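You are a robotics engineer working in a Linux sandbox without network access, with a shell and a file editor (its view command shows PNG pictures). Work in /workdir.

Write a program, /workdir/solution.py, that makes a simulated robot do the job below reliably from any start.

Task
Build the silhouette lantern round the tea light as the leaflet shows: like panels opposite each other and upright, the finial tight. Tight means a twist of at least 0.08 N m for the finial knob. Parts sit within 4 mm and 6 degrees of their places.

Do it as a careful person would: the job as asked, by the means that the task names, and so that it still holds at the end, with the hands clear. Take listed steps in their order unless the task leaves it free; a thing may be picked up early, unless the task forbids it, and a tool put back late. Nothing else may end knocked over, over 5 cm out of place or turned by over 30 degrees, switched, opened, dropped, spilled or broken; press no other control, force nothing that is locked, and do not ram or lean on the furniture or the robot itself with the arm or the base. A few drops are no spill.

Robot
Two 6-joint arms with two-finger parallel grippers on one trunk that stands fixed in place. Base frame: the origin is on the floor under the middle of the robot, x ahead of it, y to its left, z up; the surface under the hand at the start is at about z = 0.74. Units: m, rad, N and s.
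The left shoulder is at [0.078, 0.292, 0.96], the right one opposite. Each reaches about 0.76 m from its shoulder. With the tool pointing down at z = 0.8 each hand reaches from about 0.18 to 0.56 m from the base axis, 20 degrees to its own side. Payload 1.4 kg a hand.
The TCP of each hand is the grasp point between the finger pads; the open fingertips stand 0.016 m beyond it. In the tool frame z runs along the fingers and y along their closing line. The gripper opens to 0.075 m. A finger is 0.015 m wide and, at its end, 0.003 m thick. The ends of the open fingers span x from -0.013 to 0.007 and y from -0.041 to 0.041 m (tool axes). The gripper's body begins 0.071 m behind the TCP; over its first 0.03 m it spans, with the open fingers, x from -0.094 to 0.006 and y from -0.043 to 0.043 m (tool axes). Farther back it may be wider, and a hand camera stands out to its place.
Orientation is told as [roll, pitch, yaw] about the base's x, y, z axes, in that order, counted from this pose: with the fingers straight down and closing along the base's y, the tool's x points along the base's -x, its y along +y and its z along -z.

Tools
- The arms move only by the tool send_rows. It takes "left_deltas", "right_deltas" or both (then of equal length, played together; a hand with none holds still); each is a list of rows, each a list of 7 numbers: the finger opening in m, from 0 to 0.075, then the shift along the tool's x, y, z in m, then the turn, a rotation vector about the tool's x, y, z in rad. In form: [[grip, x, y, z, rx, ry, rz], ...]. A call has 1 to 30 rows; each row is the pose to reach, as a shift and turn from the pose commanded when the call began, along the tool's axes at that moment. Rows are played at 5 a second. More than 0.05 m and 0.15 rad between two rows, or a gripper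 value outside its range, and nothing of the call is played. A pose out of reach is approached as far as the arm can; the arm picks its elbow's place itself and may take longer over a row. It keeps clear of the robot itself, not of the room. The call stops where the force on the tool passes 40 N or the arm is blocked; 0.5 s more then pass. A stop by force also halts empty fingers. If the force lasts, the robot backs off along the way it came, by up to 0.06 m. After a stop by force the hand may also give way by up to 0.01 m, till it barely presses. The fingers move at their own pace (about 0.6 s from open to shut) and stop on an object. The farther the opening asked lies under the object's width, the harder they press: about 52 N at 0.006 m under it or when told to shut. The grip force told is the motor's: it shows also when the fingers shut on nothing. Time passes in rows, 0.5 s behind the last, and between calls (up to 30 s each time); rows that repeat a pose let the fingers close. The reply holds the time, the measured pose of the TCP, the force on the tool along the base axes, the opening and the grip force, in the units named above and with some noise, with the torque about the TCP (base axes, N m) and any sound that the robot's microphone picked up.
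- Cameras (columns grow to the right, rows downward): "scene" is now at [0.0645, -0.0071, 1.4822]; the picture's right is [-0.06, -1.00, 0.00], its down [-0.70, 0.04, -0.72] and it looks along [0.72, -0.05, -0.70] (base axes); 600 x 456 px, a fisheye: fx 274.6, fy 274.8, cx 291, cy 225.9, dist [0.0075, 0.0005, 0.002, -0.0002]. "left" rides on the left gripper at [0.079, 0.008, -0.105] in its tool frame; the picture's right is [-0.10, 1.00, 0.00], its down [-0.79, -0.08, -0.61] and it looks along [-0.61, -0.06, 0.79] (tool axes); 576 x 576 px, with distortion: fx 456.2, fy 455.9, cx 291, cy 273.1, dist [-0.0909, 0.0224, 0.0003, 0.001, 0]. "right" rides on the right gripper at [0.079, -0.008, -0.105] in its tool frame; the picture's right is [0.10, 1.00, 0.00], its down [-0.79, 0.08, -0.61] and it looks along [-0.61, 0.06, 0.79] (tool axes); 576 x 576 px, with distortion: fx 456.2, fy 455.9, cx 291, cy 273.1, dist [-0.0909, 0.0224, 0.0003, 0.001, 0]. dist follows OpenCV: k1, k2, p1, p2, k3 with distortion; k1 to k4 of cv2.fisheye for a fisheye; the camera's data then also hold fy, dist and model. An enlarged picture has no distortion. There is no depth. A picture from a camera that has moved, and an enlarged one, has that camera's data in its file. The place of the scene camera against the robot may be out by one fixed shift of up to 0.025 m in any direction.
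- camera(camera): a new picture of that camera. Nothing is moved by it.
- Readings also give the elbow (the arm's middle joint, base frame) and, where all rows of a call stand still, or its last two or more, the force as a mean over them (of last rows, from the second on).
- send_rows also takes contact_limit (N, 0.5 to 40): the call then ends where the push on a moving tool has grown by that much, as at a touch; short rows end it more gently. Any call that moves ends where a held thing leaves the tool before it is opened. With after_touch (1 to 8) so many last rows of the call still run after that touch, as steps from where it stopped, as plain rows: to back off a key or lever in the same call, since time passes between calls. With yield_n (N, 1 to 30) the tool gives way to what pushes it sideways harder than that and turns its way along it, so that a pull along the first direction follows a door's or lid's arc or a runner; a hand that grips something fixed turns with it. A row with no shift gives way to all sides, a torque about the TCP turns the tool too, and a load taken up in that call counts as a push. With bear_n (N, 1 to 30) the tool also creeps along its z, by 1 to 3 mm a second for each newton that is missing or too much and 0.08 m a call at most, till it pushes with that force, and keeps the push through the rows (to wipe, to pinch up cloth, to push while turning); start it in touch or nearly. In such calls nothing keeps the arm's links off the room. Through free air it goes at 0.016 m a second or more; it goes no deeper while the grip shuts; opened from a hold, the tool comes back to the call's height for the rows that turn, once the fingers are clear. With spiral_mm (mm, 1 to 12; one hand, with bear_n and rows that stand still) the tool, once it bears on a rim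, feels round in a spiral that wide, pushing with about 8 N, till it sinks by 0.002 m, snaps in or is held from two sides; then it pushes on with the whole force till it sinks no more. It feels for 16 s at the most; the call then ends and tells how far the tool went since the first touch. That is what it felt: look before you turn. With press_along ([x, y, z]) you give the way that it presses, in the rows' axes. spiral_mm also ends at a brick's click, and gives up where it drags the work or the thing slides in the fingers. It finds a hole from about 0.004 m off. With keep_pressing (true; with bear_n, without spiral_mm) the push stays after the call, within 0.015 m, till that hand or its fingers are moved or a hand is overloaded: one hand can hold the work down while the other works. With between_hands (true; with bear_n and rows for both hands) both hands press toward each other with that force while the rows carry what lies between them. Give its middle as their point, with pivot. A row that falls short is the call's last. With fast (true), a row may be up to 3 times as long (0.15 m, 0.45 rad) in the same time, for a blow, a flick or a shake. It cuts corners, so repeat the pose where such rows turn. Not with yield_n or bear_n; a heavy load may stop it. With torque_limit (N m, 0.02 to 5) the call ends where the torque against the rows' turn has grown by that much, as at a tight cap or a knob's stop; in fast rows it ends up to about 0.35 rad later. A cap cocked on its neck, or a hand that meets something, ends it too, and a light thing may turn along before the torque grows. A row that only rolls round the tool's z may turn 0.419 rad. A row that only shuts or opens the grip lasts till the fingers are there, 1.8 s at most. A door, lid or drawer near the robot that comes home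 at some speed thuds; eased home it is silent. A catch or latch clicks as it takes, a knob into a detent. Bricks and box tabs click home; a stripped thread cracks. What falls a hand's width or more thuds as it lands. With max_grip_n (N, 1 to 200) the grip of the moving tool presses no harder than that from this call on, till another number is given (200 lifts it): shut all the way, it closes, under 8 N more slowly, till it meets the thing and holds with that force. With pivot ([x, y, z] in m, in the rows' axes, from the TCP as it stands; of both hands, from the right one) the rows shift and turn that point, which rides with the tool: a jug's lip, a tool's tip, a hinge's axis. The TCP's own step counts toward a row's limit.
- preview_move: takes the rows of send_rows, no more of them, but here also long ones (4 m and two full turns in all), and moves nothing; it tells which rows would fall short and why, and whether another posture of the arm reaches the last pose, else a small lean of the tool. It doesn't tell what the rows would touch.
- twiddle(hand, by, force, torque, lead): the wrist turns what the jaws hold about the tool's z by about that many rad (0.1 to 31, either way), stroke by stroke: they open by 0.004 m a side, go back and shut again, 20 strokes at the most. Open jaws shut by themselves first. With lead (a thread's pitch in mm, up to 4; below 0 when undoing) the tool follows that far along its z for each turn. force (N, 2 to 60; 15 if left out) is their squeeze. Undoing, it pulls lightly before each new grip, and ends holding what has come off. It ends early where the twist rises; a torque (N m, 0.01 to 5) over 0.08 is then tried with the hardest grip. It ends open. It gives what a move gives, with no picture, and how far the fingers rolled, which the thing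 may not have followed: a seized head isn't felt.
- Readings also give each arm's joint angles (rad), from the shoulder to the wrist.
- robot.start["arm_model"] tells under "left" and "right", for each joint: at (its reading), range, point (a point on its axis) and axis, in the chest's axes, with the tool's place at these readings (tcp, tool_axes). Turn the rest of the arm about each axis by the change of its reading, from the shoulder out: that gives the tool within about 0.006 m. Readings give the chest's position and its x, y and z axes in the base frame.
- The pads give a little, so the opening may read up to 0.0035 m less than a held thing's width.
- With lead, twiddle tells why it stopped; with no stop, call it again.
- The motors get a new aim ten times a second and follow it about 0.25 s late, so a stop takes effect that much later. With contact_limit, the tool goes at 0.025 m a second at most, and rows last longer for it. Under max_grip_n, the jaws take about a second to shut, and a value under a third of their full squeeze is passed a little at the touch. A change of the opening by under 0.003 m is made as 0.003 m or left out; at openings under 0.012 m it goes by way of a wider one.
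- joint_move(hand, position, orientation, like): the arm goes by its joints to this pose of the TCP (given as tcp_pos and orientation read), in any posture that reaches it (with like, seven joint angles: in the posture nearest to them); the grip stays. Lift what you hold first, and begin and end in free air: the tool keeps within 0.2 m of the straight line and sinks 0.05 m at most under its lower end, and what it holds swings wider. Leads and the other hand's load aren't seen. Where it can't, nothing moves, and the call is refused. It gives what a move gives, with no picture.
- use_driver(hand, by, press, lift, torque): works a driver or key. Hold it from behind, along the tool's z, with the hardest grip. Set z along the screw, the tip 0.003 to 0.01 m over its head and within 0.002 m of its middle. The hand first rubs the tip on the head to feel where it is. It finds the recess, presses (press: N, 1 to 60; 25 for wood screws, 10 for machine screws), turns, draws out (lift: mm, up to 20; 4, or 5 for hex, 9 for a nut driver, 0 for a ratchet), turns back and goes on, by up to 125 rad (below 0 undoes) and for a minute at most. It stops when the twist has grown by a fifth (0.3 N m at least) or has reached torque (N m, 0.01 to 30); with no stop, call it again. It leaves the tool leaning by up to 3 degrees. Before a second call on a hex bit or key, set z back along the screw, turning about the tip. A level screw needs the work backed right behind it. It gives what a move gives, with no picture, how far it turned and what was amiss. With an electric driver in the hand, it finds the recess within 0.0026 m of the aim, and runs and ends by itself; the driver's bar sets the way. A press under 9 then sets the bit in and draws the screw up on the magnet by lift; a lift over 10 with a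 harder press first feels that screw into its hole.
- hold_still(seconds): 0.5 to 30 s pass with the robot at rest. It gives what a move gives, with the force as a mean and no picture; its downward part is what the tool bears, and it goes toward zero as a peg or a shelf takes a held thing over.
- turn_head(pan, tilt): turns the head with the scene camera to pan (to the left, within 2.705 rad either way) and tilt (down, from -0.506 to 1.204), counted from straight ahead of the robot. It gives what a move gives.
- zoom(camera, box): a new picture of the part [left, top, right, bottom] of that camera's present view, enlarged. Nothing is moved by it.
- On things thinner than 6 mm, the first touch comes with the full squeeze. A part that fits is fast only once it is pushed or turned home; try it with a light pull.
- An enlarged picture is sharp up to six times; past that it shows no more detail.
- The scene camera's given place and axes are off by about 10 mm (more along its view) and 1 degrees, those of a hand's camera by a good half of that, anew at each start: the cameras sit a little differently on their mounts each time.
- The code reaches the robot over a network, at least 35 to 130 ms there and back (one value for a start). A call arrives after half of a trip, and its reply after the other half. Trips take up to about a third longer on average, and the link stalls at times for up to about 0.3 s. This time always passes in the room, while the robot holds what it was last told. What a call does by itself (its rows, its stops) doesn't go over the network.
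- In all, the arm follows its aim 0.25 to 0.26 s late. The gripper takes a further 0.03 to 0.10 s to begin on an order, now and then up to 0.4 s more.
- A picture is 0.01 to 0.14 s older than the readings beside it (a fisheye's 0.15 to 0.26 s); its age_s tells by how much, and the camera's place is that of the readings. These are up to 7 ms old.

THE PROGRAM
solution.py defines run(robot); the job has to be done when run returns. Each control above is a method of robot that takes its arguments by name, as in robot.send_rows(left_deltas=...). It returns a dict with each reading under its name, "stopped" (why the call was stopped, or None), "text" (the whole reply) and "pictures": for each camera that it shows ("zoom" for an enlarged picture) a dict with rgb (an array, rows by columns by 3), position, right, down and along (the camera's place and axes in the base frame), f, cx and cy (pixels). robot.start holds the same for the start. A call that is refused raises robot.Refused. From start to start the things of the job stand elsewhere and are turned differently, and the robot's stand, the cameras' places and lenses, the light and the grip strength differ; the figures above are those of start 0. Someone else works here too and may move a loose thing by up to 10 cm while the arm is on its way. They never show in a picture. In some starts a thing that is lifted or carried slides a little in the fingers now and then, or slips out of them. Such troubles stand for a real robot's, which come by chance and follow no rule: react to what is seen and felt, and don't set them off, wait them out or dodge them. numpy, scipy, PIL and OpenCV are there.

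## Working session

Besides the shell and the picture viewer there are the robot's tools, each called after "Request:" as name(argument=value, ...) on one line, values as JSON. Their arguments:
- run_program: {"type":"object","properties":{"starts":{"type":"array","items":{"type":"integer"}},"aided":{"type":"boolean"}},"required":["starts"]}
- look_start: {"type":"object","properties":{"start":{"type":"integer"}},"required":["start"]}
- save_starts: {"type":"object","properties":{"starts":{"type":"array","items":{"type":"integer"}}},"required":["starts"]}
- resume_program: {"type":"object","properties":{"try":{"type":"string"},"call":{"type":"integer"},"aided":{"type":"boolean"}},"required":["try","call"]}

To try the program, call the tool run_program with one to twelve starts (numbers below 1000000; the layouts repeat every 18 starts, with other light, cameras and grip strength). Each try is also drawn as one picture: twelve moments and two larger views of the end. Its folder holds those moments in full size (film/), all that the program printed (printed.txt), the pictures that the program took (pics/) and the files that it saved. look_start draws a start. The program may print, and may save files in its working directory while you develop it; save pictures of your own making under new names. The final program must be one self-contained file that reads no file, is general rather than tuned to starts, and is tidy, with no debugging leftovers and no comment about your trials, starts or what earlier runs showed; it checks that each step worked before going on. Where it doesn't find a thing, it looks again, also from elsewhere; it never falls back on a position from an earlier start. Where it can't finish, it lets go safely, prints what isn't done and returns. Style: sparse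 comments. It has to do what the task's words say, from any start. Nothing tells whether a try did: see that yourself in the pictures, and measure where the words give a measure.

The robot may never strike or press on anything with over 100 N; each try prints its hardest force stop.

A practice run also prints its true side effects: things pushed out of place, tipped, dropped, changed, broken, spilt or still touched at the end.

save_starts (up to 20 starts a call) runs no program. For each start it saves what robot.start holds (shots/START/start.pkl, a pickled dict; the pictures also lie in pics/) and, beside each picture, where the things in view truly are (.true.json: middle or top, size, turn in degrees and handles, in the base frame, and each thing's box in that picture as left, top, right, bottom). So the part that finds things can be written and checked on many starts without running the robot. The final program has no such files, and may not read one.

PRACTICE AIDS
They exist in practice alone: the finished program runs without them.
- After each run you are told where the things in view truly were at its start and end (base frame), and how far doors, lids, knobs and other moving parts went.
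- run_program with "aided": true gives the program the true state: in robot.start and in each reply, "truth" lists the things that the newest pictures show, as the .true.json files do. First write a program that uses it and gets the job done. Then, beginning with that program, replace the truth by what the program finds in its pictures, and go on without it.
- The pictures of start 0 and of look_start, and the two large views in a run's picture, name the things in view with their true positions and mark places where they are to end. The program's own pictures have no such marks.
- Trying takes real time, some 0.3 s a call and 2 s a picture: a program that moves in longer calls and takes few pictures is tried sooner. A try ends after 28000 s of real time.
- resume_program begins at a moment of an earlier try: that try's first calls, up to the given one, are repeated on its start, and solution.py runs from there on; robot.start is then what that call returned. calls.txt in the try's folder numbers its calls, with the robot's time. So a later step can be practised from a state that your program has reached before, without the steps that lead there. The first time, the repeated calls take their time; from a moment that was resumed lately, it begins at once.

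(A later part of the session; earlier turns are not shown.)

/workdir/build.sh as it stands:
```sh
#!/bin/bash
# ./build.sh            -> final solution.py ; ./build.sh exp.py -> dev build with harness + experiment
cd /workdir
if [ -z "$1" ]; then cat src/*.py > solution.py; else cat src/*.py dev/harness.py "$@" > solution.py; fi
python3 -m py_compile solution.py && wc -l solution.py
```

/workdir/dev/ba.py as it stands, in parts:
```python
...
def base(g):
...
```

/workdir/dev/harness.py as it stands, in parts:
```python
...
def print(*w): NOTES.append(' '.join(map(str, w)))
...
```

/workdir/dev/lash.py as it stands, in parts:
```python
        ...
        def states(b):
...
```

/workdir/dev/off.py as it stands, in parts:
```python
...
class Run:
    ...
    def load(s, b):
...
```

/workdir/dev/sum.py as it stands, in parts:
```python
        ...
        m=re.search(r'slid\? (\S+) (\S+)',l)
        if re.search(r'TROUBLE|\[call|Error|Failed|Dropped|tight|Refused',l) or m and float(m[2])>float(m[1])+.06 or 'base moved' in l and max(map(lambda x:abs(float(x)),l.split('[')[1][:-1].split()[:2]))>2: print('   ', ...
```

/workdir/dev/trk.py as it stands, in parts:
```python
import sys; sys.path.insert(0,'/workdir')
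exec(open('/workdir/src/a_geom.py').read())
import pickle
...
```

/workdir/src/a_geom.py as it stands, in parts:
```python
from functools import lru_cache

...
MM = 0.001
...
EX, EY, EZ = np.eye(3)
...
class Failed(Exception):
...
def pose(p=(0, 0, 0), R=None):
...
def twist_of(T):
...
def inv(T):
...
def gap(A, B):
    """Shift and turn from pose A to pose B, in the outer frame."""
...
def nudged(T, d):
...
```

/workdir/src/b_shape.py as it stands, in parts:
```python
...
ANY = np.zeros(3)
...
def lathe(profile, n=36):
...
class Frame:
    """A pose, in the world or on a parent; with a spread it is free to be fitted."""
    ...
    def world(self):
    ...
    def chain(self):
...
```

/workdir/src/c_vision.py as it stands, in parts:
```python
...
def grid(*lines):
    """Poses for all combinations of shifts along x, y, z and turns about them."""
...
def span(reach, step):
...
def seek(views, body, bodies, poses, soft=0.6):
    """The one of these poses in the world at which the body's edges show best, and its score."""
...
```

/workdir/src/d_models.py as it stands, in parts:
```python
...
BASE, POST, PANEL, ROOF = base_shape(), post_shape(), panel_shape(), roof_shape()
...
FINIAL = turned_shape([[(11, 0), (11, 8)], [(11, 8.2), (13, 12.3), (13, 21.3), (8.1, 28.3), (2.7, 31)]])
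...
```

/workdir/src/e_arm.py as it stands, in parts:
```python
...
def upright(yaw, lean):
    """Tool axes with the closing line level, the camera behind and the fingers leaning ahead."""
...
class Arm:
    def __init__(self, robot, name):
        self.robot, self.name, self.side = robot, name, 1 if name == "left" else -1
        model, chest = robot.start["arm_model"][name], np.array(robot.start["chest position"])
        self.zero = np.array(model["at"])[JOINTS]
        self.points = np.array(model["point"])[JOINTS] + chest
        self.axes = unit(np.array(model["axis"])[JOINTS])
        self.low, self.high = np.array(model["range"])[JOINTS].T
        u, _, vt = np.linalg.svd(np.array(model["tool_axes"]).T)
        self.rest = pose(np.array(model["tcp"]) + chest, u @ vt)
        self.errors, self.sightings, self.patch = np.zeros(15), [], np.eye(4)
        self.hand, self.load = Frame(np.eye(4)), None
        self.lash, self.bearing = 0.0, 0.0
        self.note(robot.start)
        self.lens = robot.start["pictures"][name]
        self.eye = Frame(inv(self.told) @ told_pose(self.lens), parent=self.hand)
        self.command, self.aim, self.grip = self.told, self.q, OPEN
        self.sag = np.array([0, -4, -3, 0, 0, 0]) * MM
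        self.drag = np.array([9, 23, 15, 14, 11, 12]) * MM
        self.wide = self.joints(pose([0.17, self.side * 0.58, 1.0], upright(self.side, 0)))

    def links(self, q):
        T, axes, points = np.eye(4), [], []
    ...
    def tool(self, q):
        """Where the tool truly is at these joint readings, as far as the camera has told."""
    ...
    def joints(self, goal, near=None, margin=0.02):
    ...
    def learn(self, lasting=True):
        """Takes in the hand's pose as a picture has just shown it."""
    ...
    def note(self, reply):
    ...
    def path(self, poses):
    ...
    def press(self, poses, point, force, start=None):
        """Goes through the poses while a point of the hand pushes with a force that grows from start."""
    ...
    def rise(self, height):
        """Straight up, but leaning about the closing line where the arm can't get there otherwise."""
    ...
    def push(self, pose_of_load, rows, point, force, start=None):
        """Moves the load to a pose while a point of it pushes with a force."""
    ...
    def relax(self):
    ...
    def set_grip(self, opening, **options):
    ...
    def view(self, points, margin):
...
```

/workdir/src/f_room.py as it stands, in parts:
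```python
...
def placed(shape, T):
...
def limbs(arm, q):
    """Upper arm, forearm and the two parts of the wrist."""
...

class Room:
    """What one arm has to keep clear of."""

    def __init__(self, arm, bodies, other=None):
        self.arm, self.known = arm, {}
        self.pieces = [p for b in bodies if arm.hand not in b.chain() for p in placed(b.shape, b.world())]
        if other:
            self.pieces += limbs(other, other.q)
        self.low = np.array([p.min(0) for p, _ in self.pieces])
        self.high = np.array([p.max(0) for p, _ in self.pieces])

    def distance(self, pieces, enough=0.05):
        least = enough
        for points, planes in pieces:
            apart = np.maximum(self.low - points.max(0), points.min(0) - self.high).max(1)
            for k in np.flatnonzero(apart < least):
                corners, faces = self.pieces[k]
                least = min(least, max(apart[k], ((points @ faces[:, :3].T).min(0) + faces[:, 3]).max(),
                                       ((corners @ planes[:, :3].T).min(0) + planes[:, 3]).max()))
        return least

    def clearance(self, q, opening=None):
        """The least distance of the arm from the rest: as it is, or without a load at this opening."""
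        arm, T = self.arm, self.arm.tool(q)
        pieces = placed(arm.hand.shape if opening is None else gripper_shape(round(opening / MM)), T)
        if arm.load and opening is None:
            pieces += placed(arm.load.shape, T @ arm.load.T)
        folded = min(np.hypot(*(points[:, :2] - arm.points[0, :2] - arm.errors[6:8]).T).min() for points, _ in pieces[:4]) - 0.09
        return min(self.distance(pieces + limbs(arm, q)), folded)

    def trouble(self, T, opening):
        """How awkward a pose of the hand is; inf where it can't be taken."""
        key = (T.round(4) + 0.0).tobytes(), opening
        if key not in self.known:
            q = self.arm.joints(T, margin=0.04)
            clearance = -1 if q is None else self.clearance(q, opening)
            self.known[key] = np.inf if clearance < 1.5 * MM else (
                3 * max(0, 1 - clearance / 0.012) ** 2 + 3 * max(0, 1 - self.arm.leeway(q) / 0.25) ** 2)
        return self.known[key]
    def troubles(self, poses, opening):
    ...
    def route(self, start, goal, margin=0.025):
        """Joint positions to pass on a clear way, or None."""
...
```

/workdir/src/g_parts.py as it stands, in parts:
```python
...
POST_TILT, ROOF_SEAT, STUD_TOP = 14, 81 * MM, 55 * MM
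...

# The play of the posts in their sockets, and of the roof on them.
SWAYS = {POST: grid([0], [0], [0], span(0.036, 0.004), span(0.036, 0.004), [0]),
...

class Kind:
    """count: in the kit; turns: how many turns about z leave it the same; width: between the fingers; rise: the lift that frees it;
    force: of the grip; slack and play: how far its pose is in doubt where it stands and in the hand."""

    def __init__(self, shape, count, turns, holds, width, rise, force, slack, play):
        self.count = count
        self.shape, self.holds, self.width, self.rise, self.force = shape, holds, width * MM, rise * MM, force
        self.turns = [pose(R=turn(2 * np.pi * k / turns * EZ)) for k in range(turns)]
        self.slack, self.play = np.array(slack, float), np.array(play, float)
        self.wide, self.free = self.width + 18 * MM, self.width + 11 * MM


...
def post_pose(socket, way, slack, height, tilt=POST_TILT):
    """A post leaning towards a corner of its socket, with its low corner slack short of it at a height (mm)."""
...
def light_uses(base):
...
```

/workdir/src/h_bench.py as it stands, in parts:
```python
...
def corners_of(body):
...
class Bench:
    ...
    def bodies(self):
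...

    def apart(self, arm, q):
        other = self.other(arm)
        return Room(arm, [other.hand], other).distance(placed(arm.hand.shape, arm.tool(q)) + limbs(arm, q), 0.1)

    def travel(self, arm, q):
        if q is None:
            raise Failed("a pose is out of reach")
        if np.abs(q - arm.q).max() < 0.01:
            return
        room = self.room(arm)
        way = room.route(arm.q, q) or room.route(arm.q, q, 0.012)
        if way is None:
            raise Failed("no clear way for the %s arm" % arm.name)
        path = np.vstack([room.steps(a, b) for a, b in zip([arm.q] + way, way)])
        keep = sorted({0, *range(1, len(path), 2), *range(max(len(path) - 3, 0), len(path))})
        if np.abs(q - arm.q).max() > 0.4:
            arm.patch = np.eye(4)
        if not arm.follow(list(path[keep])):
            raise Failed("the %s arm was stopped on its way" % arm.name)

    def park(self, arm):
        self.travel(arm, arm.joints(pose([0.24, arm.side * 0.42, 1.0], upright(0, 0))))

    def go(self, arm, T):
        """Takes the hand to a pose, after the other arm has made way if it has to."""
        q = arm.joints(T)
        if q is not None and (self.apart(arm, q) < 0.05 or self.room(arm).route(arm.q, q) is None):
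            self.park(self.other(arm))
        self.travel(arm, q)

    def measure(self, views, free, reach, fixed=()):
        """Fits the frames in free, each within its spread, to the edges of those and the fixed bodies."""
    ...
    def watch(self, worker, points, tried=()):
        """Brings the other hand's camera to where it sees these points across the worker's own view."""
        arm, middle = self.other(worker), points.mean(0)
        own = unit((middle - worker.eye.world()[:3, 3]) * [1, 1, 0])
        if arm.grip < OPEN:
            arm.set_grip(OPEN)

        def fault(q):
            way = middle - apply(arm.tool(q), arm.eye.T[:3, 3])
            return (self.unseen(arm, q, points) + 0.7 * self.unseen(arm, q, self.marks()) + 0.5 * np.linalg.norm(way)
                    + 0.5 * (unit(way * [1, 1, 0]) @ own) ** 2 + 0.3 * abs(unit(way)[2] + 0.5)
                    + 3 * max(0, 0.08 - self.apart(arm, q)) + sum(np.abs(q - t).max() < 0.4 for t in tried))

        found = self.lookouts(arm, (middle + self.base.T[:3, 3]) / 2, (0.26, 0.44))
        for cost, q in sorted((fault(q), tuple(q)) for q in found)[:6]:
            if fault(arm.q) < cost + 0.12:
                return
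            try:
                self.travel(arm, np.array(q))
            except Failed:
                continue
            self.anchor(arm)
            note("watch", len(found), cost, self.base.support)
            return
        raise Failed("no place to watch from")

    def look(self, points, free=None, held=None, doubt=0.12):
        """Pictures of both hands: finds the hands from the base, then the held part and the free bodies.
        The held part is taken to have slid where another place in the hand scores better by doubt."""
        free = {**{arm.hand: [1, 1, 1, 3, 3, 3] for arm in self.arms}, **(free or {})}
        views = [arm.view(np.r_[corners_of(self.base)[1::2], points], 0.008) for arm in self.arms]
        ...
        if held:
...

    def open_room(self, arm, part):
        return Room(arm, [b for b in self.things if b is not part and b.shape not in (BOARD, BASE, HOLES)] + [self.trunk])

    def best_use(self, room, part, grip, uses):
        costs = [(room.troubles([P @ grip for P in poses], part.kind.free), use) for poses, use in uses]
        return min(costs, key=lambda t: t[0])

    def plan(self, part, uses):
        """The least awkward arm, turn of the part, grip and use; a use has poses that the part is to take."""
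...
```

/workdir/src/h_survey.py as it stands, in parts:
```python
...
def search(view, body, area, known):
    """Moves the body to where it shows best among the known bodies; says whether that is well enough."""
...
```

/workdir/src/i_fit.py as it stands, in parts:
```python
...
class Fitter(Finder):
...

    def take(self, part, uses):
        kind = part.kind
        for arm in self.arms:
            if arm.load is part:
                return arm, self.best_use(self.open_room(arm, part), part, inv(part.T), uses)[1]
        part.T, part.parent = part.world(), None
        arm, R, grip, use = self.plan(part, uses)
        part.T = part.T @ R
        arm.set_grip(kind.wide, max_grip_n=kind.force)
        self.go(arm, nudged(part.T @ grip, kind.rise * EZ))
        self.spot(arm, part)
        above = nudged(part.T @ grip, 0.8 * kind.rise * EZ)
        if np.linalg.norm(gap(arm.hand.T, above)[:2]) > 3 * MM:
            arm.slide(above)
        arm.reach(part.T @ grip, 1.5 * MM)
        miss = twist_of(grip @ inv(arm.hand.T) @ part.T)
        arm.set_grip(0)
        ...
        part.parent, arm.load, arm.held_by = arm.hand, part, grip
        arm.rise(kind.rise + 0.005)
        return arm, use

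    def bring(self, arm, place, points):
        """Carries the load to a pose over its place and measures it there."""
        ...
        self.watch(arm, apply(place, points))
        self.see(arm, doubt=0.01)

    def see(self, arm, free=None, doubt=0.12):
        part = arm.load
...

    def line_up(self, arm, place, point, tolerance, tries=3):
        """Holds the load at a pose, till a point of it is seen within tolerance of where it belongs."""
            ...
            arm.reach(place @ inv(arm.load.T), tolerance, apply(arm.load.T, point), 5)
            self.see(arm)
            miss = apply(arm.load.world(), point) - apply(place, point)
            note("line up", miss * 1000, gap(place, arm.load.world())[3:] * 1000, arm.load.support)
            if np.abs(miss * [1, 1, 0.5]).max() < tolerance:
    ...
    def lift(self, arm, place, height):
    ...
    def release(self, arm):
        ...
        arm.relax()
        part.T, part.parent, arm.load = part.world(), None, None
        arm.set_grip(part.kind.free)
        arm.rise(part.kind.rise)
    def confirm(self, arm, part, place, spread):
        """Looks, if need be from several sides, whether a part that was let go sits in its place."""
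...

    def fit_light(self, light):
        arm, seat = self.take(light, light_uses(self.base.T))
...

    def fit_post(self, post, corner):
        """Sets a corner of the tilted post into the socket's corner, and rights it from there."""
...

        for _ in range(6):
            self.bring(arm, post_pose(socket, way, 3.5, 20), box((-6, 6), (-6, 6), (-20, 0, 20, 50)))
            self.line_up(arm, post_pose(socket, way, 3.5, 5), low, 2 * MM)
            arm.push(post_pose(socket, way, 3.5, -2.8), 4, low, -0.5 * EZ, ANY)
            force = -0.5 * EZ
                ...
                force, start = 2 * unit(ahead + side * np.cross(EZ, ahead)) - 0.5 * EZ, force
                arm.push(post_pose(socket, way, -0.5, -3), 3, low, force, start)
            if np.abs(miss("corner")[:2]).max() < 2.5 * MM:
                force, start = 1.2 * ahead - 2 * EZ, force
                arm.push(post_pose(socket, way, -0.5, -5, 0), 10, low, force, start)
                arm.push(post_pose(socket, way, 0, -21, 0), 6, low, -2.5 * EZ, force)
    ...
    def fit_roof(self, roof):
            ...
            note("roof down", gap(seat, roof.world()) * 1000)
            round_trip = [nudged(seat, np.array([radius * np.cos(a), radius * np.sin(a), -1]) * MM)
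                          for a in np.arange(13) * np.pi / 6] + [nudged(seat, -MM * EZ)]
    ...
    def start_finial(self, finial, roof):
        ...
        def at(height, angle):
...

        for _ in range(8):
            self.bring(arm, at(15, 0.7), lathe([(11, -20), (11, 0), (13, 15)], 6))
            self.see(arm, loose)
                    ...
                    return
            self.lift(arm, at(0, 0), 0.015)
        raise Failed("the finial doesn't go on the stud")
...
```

```bash
cd /workdir && python3 - <<'E'
import glob,re
for f in sorted(glob.glob('runs/0[12][1589]_*/notes.txt')):
    if '44' in f or '011' in f: continue
    L=open(f).read().split('\n')
    for i,l in enumerate(L):
        m=re.search(r'slid\? (\S+) (\S+) \[(.*)\]',l)
        if m:
            v=[float(x) for x in m[3].split()]
            if max(abs(v[0]),abs(v[2]))>2.4 and float(m[2])-float(m[1])<0.1 and int(l.split()[0])<700: print(f[5:16],l.split()[0],m[1],m[2],v[0],v[2],v[4],'|',' '.join(L[i+1].split()[2:4])[:12])
E
```

```text
018_start38 463 0.64 0.74 0.0 3.0 0.0 | line up
019_start39 263 0.62 0.64 3.0 0.0 0.0 | confirm pane
019_start39 360 0.59 0.6 -3.6 -0.1 25.0 | confirm pane
019_start39 379 0.7 0.77 0.0 -6.0 0.0 | line up
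019_start41 204 0.64 0.68 -3.8 -2.9 25.0 | line up
021_start43 330 0.68 0.77 -4.5 0.0 0.0 | confirm pane
021_start43 353 0.65 0.74 0.0 -6.0 0.0 | line up
021_start46 191 0.72 0.73 0.0 -3.0 0.0 | down [
021_start46 363 0.63 0.68 0.0 -6.0 0.0 | line up
021_start46 470 0.61 0.69 0.0 6.0 0.0 | centre [-32.
021_start48 399 0.63 0.7 -6.0 0.0 0.0 | line up
021_start49 242 0.69 0.76 -0.0 3.0 0.0 | line up
021_start49 261 0.67 0.77 0.0 3.0 0.0 | hook [-31.
021_start49 265 0.66 0.76 -0.0 6.0 0.0 | hook [-34.1
021_start49 269 0.67 0.74 -0.0 6.0 0.0 | centre [-33.
```

```bash
cd /workdir && python3 - <<'E'
def sub(p,a,b):
    s=open(p).read(); assert s.count(a)==1,(p,a,s.count(a)); open(p,'w').write(s.replace(a,b))
def cut(p,a,b,new):
    s=open(p).read(); i=s.index(a); j=s.index(b,i); open(p,'w').write(s[:i]+new+s[j:])
p='src/f_room.py'
cut(p,"class Room:","    def clearance(",'''class Room:
    """What one arm has to keep clear of. The other arm counts as somewhat thicker than it is drawn here."""

    def __init__(self, arm, bodies, other=None):
        self.arm, self.known = arm, {}
        self.pieces = [p for b in bodies if arm.hand not in b.chain() for p in placed(b.shape, b.world())]
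        self.swell = np.zeros(len(self.pieces))
        for q in [other.q] if other else []:
            self.add_arm(other, q)

    def add_arm(self, other, q):
        T = other.tool(q)
        pieces = placed(other.hand.shape, T) + limbs(other, q)
        pieces += placed(other.load.shape, T @ other.load.T) if other.load else []
        self.pieces, self.swell = self.pieces + pieces, np.r_[self.swell, np.full(len(pieces), 0.03)]

    @cached_property
    def bounds(self):
        return np.array([p.min(0) for p, _ in self.pieces]), np.array([p.max(0) for p, _ in self.pieces])

    def distance(self, pieces, enough=0.05):
        least, (low, high) = enough, self.bounds
        for points, planes in pieces:
            apart = np.maximum(low - points.max(0), points.min(0) - high).max(1)
            for k in np.flatnonzero(apart - self.swell < least):
                corners, faces = self.pieces[k]
                least = min(least, max(apart[k], ((points @ faces[:, :3].T).min(0) + faces[:, 3]).max(),
                                       ((corners @ planes[:, :3].T).min(0) + planes[:, 3]).max()) - self.swell[k])
        return least

''')
sub(p,'''        for q in [other.q] if other else []:
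            self.add_arm(other, q)
''','''        if other:
            self.add_arm(other, other.q)
''')
sub('src/a_geom.py',"from functools import lru_cache","from functools import cached_property, lru_cache")
p='src/e_arm.py'
sub(p,"self.hand, self.load = Frame(np.eye(4)), None","self.hand, self.load, self.errand = Frame(np.eye(4)), None, []")
sub(p,"""upright(self.side, 0)))
""","""upright(self.side, 0)))
        self.home = self.joints(pose([0.265, self.side * 0.44, 1.0], upright(0, 0)))
""")
p='src/g_parts.py'
cut(p,"# The play of the posts","class Kind:",'''# The play of the posts in their sockets and of the roof on them, and the finial's way down the stud.
SWAYS = {POST: grid([0], [0], [0], span(0.036, 0.004), span(0.036, 0.004), [0]),
         ROOF: grid(span(0.006, 0.001), span(0.006, 0.001), [0], [0], [0], span(0.105, 0.015)),
         FINIAL: grid([0], [0], np.linspace(-7.2, -1, 32) * MM, [0], [0], [0])}
# Ways to slide between the fingers: a little, or far.
SLIPS = [grid(span(0.009, 0.0015), [0], span(0.024, 0.0015), [0], span(0.15, 0.025), [0]),
         grid(span(0.02, 0.002), [0], span(0.03, 0.002), [0], span(0.51, 0.03), [0])]


''')
p='src/h_bench.py'
cut(p,"    def apart(","    def travel(",'''    def beside(self, arm):
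        """The room that the other arm leaves, now and in the poses that it is about to take."""
        other = self.other(arm)
        room = Room(arm, [], other)
        for q in other.errand:
            room.add_arm(other, q)
        return room

''')
sub(p,"        self.travel(arm, arm.joints(pose([0.24, arm.side * 0.42, 1.0], upright(0, 0))))","        self.travel(arm, arm.home)")
sub(p,"""        if q is not None and (self.apart(arm, q) < 0.05 or self.room(arm).route(arm.q, q) is None):
            self.park(self.other(arm))
""","""        if q is not None and (self.beside(arm).clearance(q) < 0.015 or self.room(arm).route(arm.q, q) is None):
            with suppress(Failed):
                self.park(self.other(arm))
""")
sub('src/a_geom.py',"from functools","from contextlib import suppress\nfrom functools")
sub(p,"        arm, middle = self.other(worker), points.mean(0)\n","        arm, middle = self.other(worker), points.mean(0)\n        room = self.beside(arm)\n")
sub(p,"""                    + 3 * max(0, 0.08 - self.apart(arm, q)) + sum(np.abs(q - t).max() < 0.4 for t in tried))""",
"""                    + 300 * max(0, 0.05 - room.distance(placed(arm.hand.shape, arm.tool(q)) + limbs(arm, q))) ** 2
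                    + sum(np.abs(q - t).max() < 0.4 for t in tried))""")
cut(p,"    def look(","    def open_room(",'''    def locate(self, arm, view, body, reach):
        """Finds the hand's pose from a body in its picture, if enough of that shows."""
        before = arm.hand.T
        if self.measure([view], {arm.hand: [3, 3, 3, 8, 8, 8]}, reach, [body]) > 0.5 and body.shares[view][0] > 20:
            return True
        arm.hand.T = before
        return False

    def look(self, points, free=None, held=None):
        """Pictures of both hands: finds the hands from the base, then the free bodies and the held part."""
        free = {**{arm.hand: [1, 1, 1, 3, 3, 3] for arm in self.arms}, **(free or {})}
        shots = {arm.view(np.r_[corners_of(self.base)[1::2], points], 0.008): arm for arm in self.arms}
        views, sure = list(shots), [view for view, arm in shots.items() if self.locate(arm, view, self.base, 0.005)]
        if not sure:
            raise Failed("the base isn't where it was")
        for body in [b for b in free if b.shape in SWAYS and b.seat is not None]:
            body.T = body.seat
            body.T = inv(body.parent.world()) @ seek(sure, body, self.bodies(), body.world() @ SWAYS[body.shape])[0]
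            if body.shape is ROOF:
                self.measure(sure, {body: free[body]}, 0.002)
                sure += [view for view, arm in shots.items() if view not in sure and self.locate(arm, view, body, 0.008)]
        if held:
            free[held] = held.kind.play / 2
        self.measure(views, free, 0.0025, [self.base])
        if held:
            self.follow_slip(views, free, held)
        for arm in self.arms:
            arm.learn(False)

    def follow_slip(self, views, free, held):
        """Takes the held part to have slid, where another place between the fingers suits the pictures better."""
        def score():
            return seek(views, held, self.bodies(), held.world()[None])[1]

        for slips in SLIPS:
            before, present, hold = [(b, b.T, b.support) for b in free], score(), pose(inv(held.T)[:3, 3] * [1, 0, 1])
            found, best = seek(views, held, self.bodies(), held.world() @ hold @ slips @ inv(hold))
            if best > present - 0.02 and np.abs(gap(held.world(), found)[:3]).max() > 2 * MM:
                shift = twist_of(inv(held.world()) @ found)
                held.T = inv(held.parent.T) @ found
                self.measure(views, free, 0.002, [self.base])
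                note("slid?", present, score(), shift * 1000, best)
                if score() < present + 0.02:
                    for body, T, support in before:
                        body.T, body.support = T, support
            if held.support > 0.6:
                break

''')
sub(p,'''        costs = [(room.troubles([P @ grip for P in poses], part.kind.free), use) for poses, use in uses]
''','''        costs = [(room.troubles([P @ grip for P in use[0]], part.kind.free), use) for use in uses]
''')
p='src/i_fit.py'
cut(p,"    def take(","        part.T = part.T @ R",'''    def take(self, part, uses):
        """Has a hand hold the part for one of its uses; tells the arm and that use's place."""
        for arm in self.arms:
            if arm.load is part:
                poses, place = self.best_use(self.open_room(arm, part), part, inv(part.T), uses)[1]
                break
        else:
            part.T, part.parent, part.seat = part.world(), None, None
            arm, R, grip, (poses, place) = self.plan(part, uses)
            self.pick(arm, part, R, grip)
        self.other(arm).errand, arm.errand = [], [q for q in (arm.joints(P @ inv(part.T)) for P in poses) if q is not None]
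        return arm, place

    def pick(self, arm, part, R, grip):
        kind = part.kind
''')
sub(p,"""        arm.rise(kind.rise + 0.005)
        return arm, use
""","""        arm.rise(kind.rise + 0.005)
""")
sub(p,"self.see(arm, doubt=0.01)","self.see(arm)")
cut(p,"    def see(","    def line_up(",'''    def see(self, arm, free=None):
        self.look(corners_of(arm.load), free, arm.load)
        if arm.load.support < 0.4:
            raise Failed("the %s isn't seen in the hand" % arm.load.name)

''')
sub(p,"""        part.T, part.parent, arm.load = part.world(), None, None
        arm.set_grip(part.kind.free)""","""        part.T, part.parent, arm.load, arm.errand = part.world(), None, None, []
        arm.set_grip(part.kind.free)""")
cut(p,"    def fit_light(","    def fit_post(",'''    def stir(self, arm, place, radius, force):
        """Feels round with the load while it bears down, so that it can drop into a place that is just beside it."""
        ring = [nudged(place, [radius * np.cos(a), radius * np.sin(a), 0]) for a in np.arange(13) * np.pi / 6]
        arm.press([P @ inv(arm.load.T) for P in ring + [place]], arm.load.T[:3, 3], -force * EZ)

    def fit_light(self, light):
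        arm, seat = self.take(light, light_uses(self.base.T))
        self.bring(arm, nudged(seat, 0.03 * EZ), lathe([(19, 0), (19, 18)], 6))

        def seated():
            self.see(arm)
            miss = gap(seat, light.world())
            note("light down", miss * 1000)
            return miss[2] < 4.2 * MM and np.linalg.norm(miss[:2]) < 2.5 * MM

        for radius in (2, 3, 4, 3):
            self.line_up(arm, nudged(seat, 0.011 * EZ), ANY, 1.2 * MM)
            arm.push(nudged(seat, -MM * EZ), 5, ANY, -EZ, ANY)
            if not seated():
                self.stir(arm, nudged(seat, 2 * MM * EZ), radius * MM, 0.5)
                if not seated():
                    self.lift(arm, seat, 0.012)
                    continue
            self.release(arm)
            return self.confirm(arm, light, seat, [2, 2, 2, 40, 40, 0.1])
        raise Failed("the tea light doesn't go into the ring")

''')
sub(p,'''        for _ in range(6):
            self.bring(arm, post_pose(socket, way, 3.5, 20)''','''        sink = 3
        for _ in range(6):
            self.bring(arm, post_pose(socket, way, 3.5, 20)''')
sub(p,"post_pose(socket, way, 3.5, -2.8), 4","post_pose(socket, way, 3.5, -sink), 4")
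sub(p,"post_pose(socket, way, -0.5, -3), 3","post_pose(socket, way, -0.5, -sink), 3")
sub(p,'''            if np.abs(miss("corner")[:2]).max() < 2.5 * MM:
''','''            beyond = (miss("corner") * way)[:2]
            if np.abs(beyond).max() > 2.5 * MM:
                sink = np.clip(sink + (1.5 if beyond.max() > 2.5 * MM else -1), 1, 7)
            else:
''')
sub(p,"post_pose(socket, way, -0.5, -5, 0), 10","post_pose(socket, way, -0.5, -sink - 2, 0), 10")
cut(p,"            round_trip = ","            self.see(arm)\n            miss = gap(seat, roof.world())","            self.stir(arm, nudged(seat, -MM * EZ), radius * MM, 2)\n")
sub(p,"""            self.see(arm)
            note("roof down", gap(seat, roof.world()) * 1000)
""","")
cut(p,"        for _ in range(8):\n            self.bring(arm, at(15","            self.lift(arm, at(0, 0)",'''        def stroke(start, end, force):
            arm.press([at(-1.5, a) @ inv(finial.T) for a in np.linspace(start, end, 13)[1:]], finial.T[:3, 3], -force * EZ)

        for _ in range(8):
            self.bring(arm, at(15, 0.7), lathe([(11, -20), (11, 0), (13, 15)], 6))
            self.see(arm, loose)
            self.line_up(arm, at(3.5, 0.7), ANY, 0.7 * MM)
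            arm.push(at(-3, 0.7), 4, ANY, -EZ, ANY)
            if seated("down"):
                stroke(0.7, -0.7, 2)
                if seated("turned"):
                    arm.relax()
                    finial.seat, finial.parent, arm.load = pose(STUD_TOP * EZ), roof, None
                    finial.T, self.screwer = nudged(finial.seat, -1.2 * MM * EZ), (arm, top[:3, :3])
                    arm.set_grip(finial.kind.wide)
                    return
                stroke(-0.7, 0.9, 0)
''')
E
grep -n "roof down\|roof round" runs/021_*/notes.txt | cut -c14-120; sed -n '/def fit_roof/,/def start_finial/p' src/i_fit.py
```

```text
t42/notes.txt:117: 492 f202 roof down [ 0.  -0.5  0.3 -2.1 -0.6 -5.6]
t42/notes.txt:118: 495 f204 roof round [-0.2 -0.6  0.5 -1.1 -1.5 -5.9]
t43/notes.txt:140: 524 f191 roof down [ 1.6 -0.6  0.6  4.9  0.2  1.8]
t43/notes.txt:141: 527 f193 roof round [ 0.2 -0.4  0.6  1.8 -3.2 -1.4]
t45/notes.txt:103: 417 f171 roof down [-0.3 -1.2  0.8  2.5 -2.3 -0.6]
t45/notes.txt:104: 420 f173 roof round [-0.8 -0.3  0.8 -1.  -1.3  0.7]
t46/notes.txt:139: 536 f208 roof down [-1.1 -0.7  0.7  0.7 -2.8  0.9]
t46/notes.txt:140: 539 f210 roof round [-0.7 -1.3  0.4 -2.1 -3.6 -0.1]
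t47/notes.txt:117: 487 f201 roof down [-1.1  0.3  0.3  1.1  1.4 -4.2]
t47/notes.txt:118: 490 f203 roof round [-0.8 -0.3  0.2  5.7 -4.1 -2. ]
t48/notes.txt:106: 452 f179 roof down [-0.4  0.   1.   2.4 -1.4  0.9]
t48/notes.txt:107: 455 f181 roof round [ 0.8  0.2  0.9 -0.9 -3.1 -0.3]
t49/notes.txt:116: 440 f179 roof down [ 0.6  2.2  4.7 23.8  0.6 -3.6]
t49/notes.txt:117: 443 f181 roof round [  0.7   2.3   4.8  12.1 -12.3   2.2]
t49/notes.txt:120: 455 f187 roof down [ 0.4  0.6 -1.4  0.7  5.  -4.4]
t49/notes.txt:121: 458 f189 roof round [ 0.1 -1.  -1.2 -2.2  3.8 -6.6]
    def fit_roof(self, roof):
        arm, seat = self.take(roof, roof_uses(self.base.T))
        self.bring(arm, nudged(seat, 0.025 * EZ), box((-46, 46), (-46, 46), (0, 8)))
        for radius in (2, 4, 5, 5):
            self.line_up(arm, nudged(seat, 0.012 * EZ), ANY, 1.2 * MM)
            arm.push(nudged(seat, -MM * EZ), 5, ANY, -1.5 * EZ, ANY)
            self.stir(arm, nudged(seat, -MM * EZ), radius * MM, 2)
            self.see(arm)
            miss = gap(seat, roof.world())
            note("roof round", miss * 1000)
            if miss[2] + 0.05 * np.abs(miss[3:5]).sum() < 3 * MM:
                self.release(arm)
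                return self.confirm(arm, roof, seat, [2, 2, 2, 30, 30, 30])
        raise Failed("the roof doesn't go over the posts")

    def start_finial(self, finial, roof):
```

```bash
cd /workdir && sed -i 's/(middle + self.base.T\[:3, 3\]) \/ 2, (0.26, 0.44))/(middle + self.base.T[:3, 3]) \/ 2, (0.26, 0.46), count=600)/' src/h_bench.py && sed -i 's/or m and float(m\[2\])>float(m\[1\])+.06/or m and float(m[2])>float(m[1])+.02 and max(abs(float(x)) for x in l.split("[")[1].split("]")[0].split()[:3])>7/' dev/sum.py && ./build.sh dev/main.py && python3 - <<'E'
import sys,time; sys.path.insert(0,'/workdir/dev')
from off import *
r=Run('021_start49'); job=r.load(r.states['7'][1])
for a in job.arms:
    a.errand=[]; e=a.errors; a.errors=e*0; p=a.patch; a.patch=np.eye(4); a.home=a.joints(pose([0.265, a.side * 0.44, 1.0], upright(0, 0))); a.errors=e; a.patch=p
for a in job.arms: print(a.home.round(2),job.room(a).clearance(a.home),job.room(a).clearance(a.wide),job.beside(a).clearance(a.q))
E
```

```text
2074 solution.py
[-0.51  0.05  1.69  1.4   1.57 -0.51] 0.05 0.05 -0.0012164561029058552
[-0.51  0.05  1.69  1.4   1.57 -0.51] 0.05 0.05 -0.0012164561029058552
```

Request:
run_program(starts=[43,44,50,51,52,53,54,55])

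```text
start 43: the program ran to its end; ended at 1255 s after 747 calls; force stops 0; side effects: none; picture: runs/022_start43/film.png
truly, at the start (base frame, m): battery tea light middle [0.552, 0.125, 0.763], turned 52.0 degrees; corner post middle [0.477, 0.147, 0.803], turned -90.0 degrees; corner post middle [0.477, 0.102, 0.803], turned -90.0 degrees; corner post middle [0.477, 0.057, 0.803], turned -90.0 degrees; corner post middle [0.477, 0.012, 0.803], turned -90.0 degrees; fir tree panel middle [0.505, -0.27, 0.792], turned -90.0 degrees; butterfly panel middle [0.505, -0.37, 0.792], turned -90.0 degrees; fir tree panel middle [0.415, -0.37, 0.792], turned -90.0 degrees; butterfly panel middle [0.415, -0.27, 0.792], turned -90.0 degrees; lantern roof middle [0.329, -0.265, 0.776], turned -5.0 degrees; finial knob middle [0.519, 0.198, 0.764], turned 64.0 degrees; lantern base middle [0.422, -0.12, 0.765], turned -90.0 degrees; green job board middle [0.392, -0.12, 0.756], turned -90.0 degrees; lantern leaflet middle [0.669, -0.212, 0.873], turned -91.0 degrees
truly, at the end (base frame, m): battery tea light middle [0.423, -0.121, 0.792], turned 65.0 degrees; corner post middle [0.459, -0.156, 0.809], turned -91.0 degrees; corner post middle [0.386, -0.156, 0.809], turned -90.0 degrees; corner post middle [0.386, -0.084, 0.809], turned -90.0 degrees; fir tree panel middle [0.387, -0.12, 0.818], turned 90.0 degrees; butterfly panel middle [0.422, -0.156, 0.818], turned 180.0 degrees; lantern roof middle [0.423, -0.12, 0.883], turned 90.0 degrees; finial knob middle [0.423, -0.12, 0.92], turned 74.0 degrees; lantern base middle [0.422, -0.12, 0.765], turned -90.0 degrees; green job board middle [0.392, -0.12, 0.756], turned -90.0 degrees
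 745 f443 DONE 1244.5

start 44: the program ran to its end; ended at 1086 s after 668 calls; force stops 0; side effects: none; picture: runs/022_start44/film.png
truly, at the start (base frame, m): battery tea light middle [0.336, 0.246, 0.766], turned 131.0 degrees; corner post middle [0.427, 0.247, 0.803], turned -90.0 degrees; corner post middle [0.427, 0.202, 0.803], turned -90.0 degrees; corner post middle [0.427, 0.157, 0.803], turned -90.0 degrees; corner post middle [0.427, 0.112, 0.803], turned -90.0 degrees; fir tree panel middle [0.455, -0.17, 0.792], turned -90.0 degrees; butterfly panel middle [0.455, -0.27, 0.792], turned -90.0 degrees; fir tree panel middle [0.365, -0.27, 0.792], turned -90.0 degrees; butterfly panel middle [0.365, -0.17, 0.792], turned -90.0 degrees; lantern roof middle [0.267, -0.21, 0.776], turned -90.0 degrees; finial knob middle [0.241, -0.024, 0.764], turned -84.0 degrees; lantern base middle [0.372, -0.02, 0.765], turned -90.0 degrees; green job board middle [0.342, -0.02, 0.756], turned -90.0 degrees; lantern leaflet middle [0.635, -0.052, 0.873], turned -96.0 degrees
truly, at the end (base frame, m): battery tea light middle [0.372, -0.019, 0.792], turned 70.0 degrees; corner post middle [0.408, -0.056, 0.809], turned -91.0 degrees; corner post middle [0.408, 0.016, 0.809], turned -90.0 degrees; corner post middle [0.336, -0.056, 0.809], turned -90.0 degrees; corner post middle [0.336, 0.016, 0.809], turned -91.0 degrees; fir tree panel middle [0.336, -0.019, 0.818], turned -91.0 degrees; lantern roof middle [0.372, -0.02, 0.883], turned -180.0 degrees; finial knob middle [0.372, -0.02, 0.92], turned -103.0 degrees; pendant box middle [0.372, -0.71, 0.749], turned -86.0 degrees; wax tin middle [0.462, -0.71, 0.748], turned -90.0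 degrees
 666 f389 DONE 1076.6

start 50: the program ran to its end; ended at 1008 s after 612 calls; force stops 0; side effects: none; picture: runs/022_start50/film.png
truly, at the start (base frame, m): battery tea light middle [0.258, 0.208, 0.766], turned -112.0 degrees; corner post middle [0.427, 0.247, 0.803], turned -90.0 degrees; corner post middle [0.427, 0.202, 0.803], turned -90.0 degrees; corner post middle [0.427, 0.157, 0.803], turned -90.0 degrees; corner post middle [0.427, 0.112, 0.803], turned -90.0 degrees; fir tree panel middle [0.455, -0.17, 0.792], turned -90.0 degrees; butterfly panel middle [0.455, -0.27, 0.792], turned -90.0 degrees; fir tree panel middle [0.365, -0.27, 0.792], turned -90.0 degrees; butterfly panel middle [0.365, -0.17, 0.792], turned -90.0 degrees; lantern roof middle [0.267, -0.21, 0.776], turned -90.0 degrees; finial knob middle [0.385, 0.178, 0.764], turned -88.0 degrees; pendant box middle [0.372, -0.71, 0.749], turned -86.0 degrees; wax tin middle [0.462, -0.71, 0.748], turned -90.0 degrees
truly, at the end (base frame, m): corner post middle [0.408, -0.056, 0.809], turned -91.0 degrees; corner post middle [0.408, 0.016, 0.809], turned -91.0 degrees; corner post middle [0.336, -0.056, 0.809], turned -91.0 degrees; corner post middle [0.336, 0.016, 0.809], turned -91.0 degrees; fir tree panel middle [0.336, -0.019, 0.818], turned -91.0 degrees; butterfly panel middle [0.371, -0.056, 0.818], turned 180.0 degrees; lantern roof middle [0.372, -0.02, 0.883], turned -180.0 degrees; finial knob middle [0.372, -0.02, 0.92], turned -109.0 degrees; pendant box middle [0.372, -0.71, 0.749], turned -86.0 degrees; wax tin middle [0.462, -0.71, 0.748], turned -90.0 degrees
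 610 f362 DONE 997.2

start 51: the program ran to its end; ended at 1411 s after 870 calls; force stops 0; side effects: none; picture: runs/022_start51/film.png
truly, at the start (base frame, m): battery tea light middle [0.36, 0.136, 0.766], turned 162.0 degrees; corner post middle [0.427, 0.197, 0.803], turned -90.0 degrees; corner post middle [0.427, 0.152, 0.803], turned -90.0 degrees; corner post middle [0.427, 0.107, 0.803], turned -90.0 degrees; corner post middle [0.427, 0.062, 0.803], turned -90.0 degrees; fir tree panel middle [0.455, -0.22, 0.792], turned -90.0 degrees; butterfly panel middle [0.455, -0.32, 0.792], turned -90.0 degrees; fir tree panel middle [0.365, -0.32, 0.792], turned -90.0 degrees; butterfly panel middle [0.365, -0.22, 0.792], turned -90.0 degrees; lantern roof middle [0.287, -0.234, 0.776], turned 78.0 degrees; finial knob middle [0.365, 0.08, 0.764], turned 95.0 degrees; pendant box middle [0.372, -0.76, 0.749], turned -86.0 degrees; wax tin middle [0.462, -0.76, 0.748], turned -90.0 degrees
truly, at the end (base frame, m): corner post middle [0.408, -0.105, 0.809], turned 179.0 degrees; corner post middle [0.336, -0.106, 0.809], turned 180.0 degrees; corner post middle [0.336, -0.034, 0.809], turned -1.0 degrees; fir tree panel middle [0.335, -0.069, 0.818], turned 89.0 degrees; butterfly panel middle [0.371, -0.106, 0.818], turned -180.0 degrees; lantern roof middle [0.371, -0.07, 0.883], turned 0.0 degrees; finial knob middle [0.371, -0.07, 0.92], turned 105.0 degrees; pendant box middle [0.372, -0.76, 0.749], turned -86.0 degrees
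 868 f492 DONE 1400.9

start 52: the program ran to its end; ended at 1087 s after 679 calls; force stops 0; side effects: none; picture: runs/022_start52/film.png
truly, at the start (base frame, m): battery tea light middle [0.355, 0.118, 0.766], turned -174.0 degrees; corner post middle [0.527, 0.247, 0.803], turned -90.0 degrees; corner post middle [0.527, 0.202, 0.803], turned -90.0 degrees; corner post middle [0.527, 0.157, 0.803], turned -90.0 degrees; corner post middle [0.527, 0.112, 0.803], turned -90.0 degrees; fir tree panel middle [0.555, -0.17, 0.792], turned -90.0 degrees; butterfly panel middle [0.555, -0.27, 0.792], turned -90.0 degrees; fir tree panel middle [0.465, -0.27, 0.792], turned -90.0 degrees; butterfly panel middle [0.465, -0.17, 0.792], turned -90.0 degrees; lantern roof middle [0.389, -0.175, 0.776], turned 174.0 degrees; finial knob middle [0.394, 0.24, 0.764], turned 71.0 degrees; green job board middle [0.442, -0.02, 0.756], turned -90.0 degrees; lantern base middle [0.472, -0.02, 0.765], turned -90.0 degrees; pendant box middle [0.472, -0.71, 0.749], turned -86.0 degrees
truly, at the end (base frame, m): battery tea light middle [0.472, -0.02, 0.792], turned -39.0 degrees; corner post middle [0.508, -0.056, 0.809], turned -91.0 degrees; corner post middle [0.508, 0.016, 0.809], turned -90.0 degrees; corner post middle [0.436, -0.056, 0.809], turned -90.0 degrees; corner post middle [0.436, 0.016, 0.809], turned -90.0 degrees; fir tree panel middle [0.508, -0.02, 0.818], turned -90.0 degrees; butterfly panel middle [0.473, 0.016, 0.818], turned 179.0 degrees; fir tree panel middle [0.436, -0.02, 0.818], turned -90.0 degrees; butterfly panel middle [0.471, -0.056, 0.818], turned 179.0 degrees; lantern roof middle [0.472, -0.021, 0.883], turned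 180.0 degrees; finial knob middle [0.472, -0.021, 0.92], turned 66.0 degrees; pendant box middle [0.472, -0.71, 0.749], turned -86.0 degrees
 677 f386 DONE 1077.1

start 53: the program ran to its end; ended at 998 s after 594 calls; force stops 0; side effects: none; picture: runs/022_start53/film.png
truly, at the start (base frame, m): battery tea light middle [0.279, 0.329, 0.766], turned 41.0 degrees; corner post middle [0.427, 0.298, 0.803], turned -90.0 degrees; corner post middle [0.427, 0.253, 0.803], turned -90.0 degrees; corner post middle [0.427, 0.208, 0.803], turned -90.0 degrees; corner post middle [0.427, 0.163, 0.803], turned -90.0 degrees; fir tree panel middle [0.455, -0.12, 0.792], turned -90.0 degrees; butterfly panel middle [0.455, -0.22, 0.792], turned -90.0 degrees; fir tree panel middle [0.365, -0.22, 0.792], turned -90.0 degrees; butterfly panel middle [0.365, -0.12, 0.792], turned -90.0 degrees; lantern roof middle [0.291, -0.186, 0.776], turned 87.0 degrees; finial knob middle [0.232, 0.023, 0.764], turned 174.0 degrees; lantern base middle [0.372, 0.03, 0.765], turned -90.0 degrees; green job board middle [0.342, 0.03, 0.756], turned -90.0 degrees; pendant box middle [0.372, -0.66, 0.749], turned -86.0 degrees; wax tin middle [0.462, -0.66, 0.748], turned -90.0 degrees; lantern leaflet middle [0.644, -0.054, 0.873], turned -97.0 degrees
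truly, at the end (base frame, m): battery tea light middle [0.373, 0.029, 0.792], turned 26.0 degrees; corner post middle [0.408, -0.006, 0.809], turned -90.0 degrees; corner post middle [0.408, 0.066, 0.809], turned 180.0 degrees; corner post middle [0.336, -0.006, 0.809], turned -91.0 degrees; corner post middle [0.336, 0.066, 0.809], turned -91.0 degrees; fir tree panel middle [0.336, 0.031, 0.818], turned -91.0 degrees; butterfly panel middle [0.371, -0.006, 0.818], turned 179.0 degrees; lantern roof middle [0.372, 0.03, 0.883], turned 90.0 degrees; finial knob middle [0.372, 0.03, 0.92], turned -116.0 degrees; pendant box middle [0.372, -0.66, 0.749], turned -86.0 degrees; wax tin middle [0.462, -0.66, 0.748], turned -90.0 degrees
 592 f336 DONE 986.6

start 54: the program ran to its end; ended at 998 s after 613 calls; force stops 0; side effects: none; picture: runs/022_start54/film.png
truly, at the start (base frame, m): battery tea light middle [0.37, 0.319, 0.766], turned 70.0 degrees; corner post middle [0.427, 0.298, 0.803], turned -90.0 degrees; corner post middle [0.427, 0.253, 0.803], turned -90.0 degrees; corner post middle [0.427, 0.208, 0.803], turned -90.0 degrees; corner post middle [0.427, 0.163, 0.803], turned -90.0 degrees; fir tree panel middle [0.455, -0.12, 0.792], turned -90.0 degrees; butterfly panel middle [0.455, -0.22, 0.792], turned -90.0 degrees; fir tree panel middle [0.365, -0.22, 0.792], turned -90.0 degrees; butterfly panel middle [0.365, -0.12, 0.792], turned -90.0 degrees; lantern roof middle [0.279, -0.175, 0.776], turned 60.0 degrees; finial knob middle [0.251, 0.195, 0.764], turned 125.0 degrees; lantern base middle [0.372, 0.03, 0.765], turned -90.0 degrees; green job board middle [0.342, 0.03, 0.756], turned -90.0 degrees; pendant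 box middle [0.372, -0.66, 0.749], turned -86.0 degrees; wax tin middle [0.462, -0.66, 0.748], turned -90.0 degrees; lantern leaflet middle [0.639, 0.001, 0.873], turned -82.0 degrees
truly, at the end (base frame, m): battery tea light middle [0.372, 0.029, 0.792], turned -51.0 degrees; corner post middle [0.408, -0.006, 0.809], turned -91.0 degrees; corner post middle [0.408, 0.066, 0.809], turned 179.0 degrees; corner post middle [0.336, -0.006, 0.809], turned -90.0 degrees; corner post middle [0.336, 0.066, 0.809], turned -90.0 degrees; fir tree panel middle [0.336, 0.031, 0.818], turned -91.0 degrees; butterfly panel middle [0.371, -0.006, 0.818], turned 180.0 degrees; lantern roof middle [0.371, 0.03, 0.883], turned 90.0 degrees; finial knob middle [0.371, 0.03, 0.92], turned -179.0 degrees; pendant box middle [0.372, -0.66, 0.749], turned -86.0 degrees; wax tin middle [0.462, -0.66, 0.748], turned -90.0 degrees
 611 f336 DONE 986.7

start 55: the program ran to its end; ended at 1046 s after 615 calls; force stops 0; side effects: none; picture: runs/022_start55/film.png
truly, at the start (base frame, m): battery tea light middle [0.335, 0.122, 0.766], turned 175.0 degrees; corner post middle [0.477, 0.297, 0.803], turned -90.0 degrees; corner post middle [0.477, 0.252, 0.803], turned -90.0 degrees; corner post middle [0.477, 0.207, 0.803], turned -90.0 degrees; corner post middle [0.477, 0.162, 0.803], turned -90.0 degrees; fir tree panel middle [0.505, -0.12, 0.792], turned -90.0 degrees; butterfly panel middle [0.505, -0.22, 0.792], turned -90.0 degrees; fir tree panel middle [0.415, -0.22, 0.792], turned -90.0 degrees; butterfly panel middle [0.415, -0.12, 0.792], turned -90.0 degrees; lantern roof middle [0.316, -0.115, 0.776], turned 6.0 degrees; finial knob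 middle [0.283, 0.01, 0.764], turned 174.0 degrees; pendant box middle [0.422, -0.66, 0.749], turned -86.0 degrees; wax tin middle [0.512, -0.66, 0.748], turned -90.0 degrees
truly, at the end (base frame, m): corner post middle [0.458, -0.006, 0.809], turned -90.0 degrees; corner post middle [0.386, -0.006, 0.809], turned 179.0 degrees; corner post middle [0.386, 0.066, 0.809], turned -1.0 degrees; fir tree panel middle [0.386, 0.031, 0.818], turned -90.0 degrees; butterfly panel middle [0.421, -0.006, 0.818], turned 180.0 degrees; lantern roof middle [0.422, 0.029, 0.883], turned 0.0 degrees; finial knob middle [0.422, 0.029, 0.92], turned -117.0 degrees; pendant box middle [0.422, -0.66, 0.749], turned -86.0 degrees; wax tin middle [0.512, -0.66, 0.748], turned -90.0 degrees
 613 f347 DONE 1035.6
```

```bash
cd /workdir; tar czf bak/v3.tgz src dev; python3 dev/sum.py 022; grep -h -A3 "## checkpoint 10" runs/022_start51/notes.txt | head -0; sed -n '/checkpoint 9 /,$p' runs/022_start51/notes.txt | grep -c .
```

```text
022_start43 DONE calls 747 cpu 209 fits 443 | 0:37 1:51 2:37 3:36 4:54 5:45 6:37 7:44 8:37 9:25 10:282
     736 f433 tight [0.   0.   0.21 0.34] 0.08
022_start44 DONE calls 668 cpu 209 fits 389 | 0:30 1:31 2:31 3:31 4:30 5:49 6:41 7:115 8:34 9:24 9+:33 10:156
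     106 f47 slid? 0.42 0.82 [-7.5  0.   0.   0.   0.   0. ] 0.57
       [call 464 send_rows] stopped in row 8 (right hand): the held thing left the tool; the commanded pose is now the measured one | stopped in row 8 (right hand): the held thing left the tool; the commanded pose is now the measured 
     464 f277 TROUBLE the roof has slipped out of the fingers
     496 f286 slid? 0.46 0.54 [ 0.   0.  -7.5  0.   0.   0. ] 0.48
     657 f381 tight [0.   0.   0.12 0.08 0.14 0.24 0.27] 0.07
022_start50 DONE calls 612 cpu 179 fits 362 | 0:29 1:37 2:32 3:29 4:36 5:48 6:43 7:45 8:37 9:25 10:188
     601 f352 tight [0.   0.   0.08 0.08 0.16 0.29 0.26] 0.07
022_start51 DONE calls 870 cpu 290 fits 492 | 0:35 1:66 2:23 2+:35 3:123 4:31 5:62 6:25 6+:72 7:56 8:48 9:36 10:196
       [call 171 send_rows] stopped in row 8 (left hand): the held thing left the tool; the commanded pose is now the measured one | stopped in row 8 (left hand): the held thing left the tool; the commanded pose is now the measured on
     171 f78 TROUBLE the post has slipped out of the fingers
     449 f236 TROUBLE the panel isn't in the fingers
     859 f482 tight [0.   0.   0.08 0.09 0.16 0.27 0.34] 0.08
022_start52 DONE calls 679 cpu 191 fits 386 | 0:28 1:68 2:32 3:34 4:31 5:48 6:45 7:44 8:39 9:27 10:219
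     668 f376 tight [0.   0.   0.08 0.09 0.22 0.36] 0.1
022_start53 DONE calls 594 cpu 176 fits 336 | 0:27 1:29 2:29 3:35 4:32 5:49 6:42 7:49 8:44 9:33 10:162
     583 f326 tight [0.   0.   0.23 0.44] 0.08
022_start54 DONE calls 613 cpu 178 fits 336 | 0:26 1:29 2:38 3:34 4:37 5:48 6:39 7:48 8:36 9:30 10:185
     602 f326 tight [0.   0.   0.23 0.34] 0.08
022_start55 DONE calls 615 cpu 187 fits 347 | 0:32 1:34 2:31 3:35 4:33 5:44 6:62 7:44 8:37 9:26 10:174
     604 f337 tight [0.   0.   0.08 0.09 0.16 0.32 0.31] 0.06
56
```

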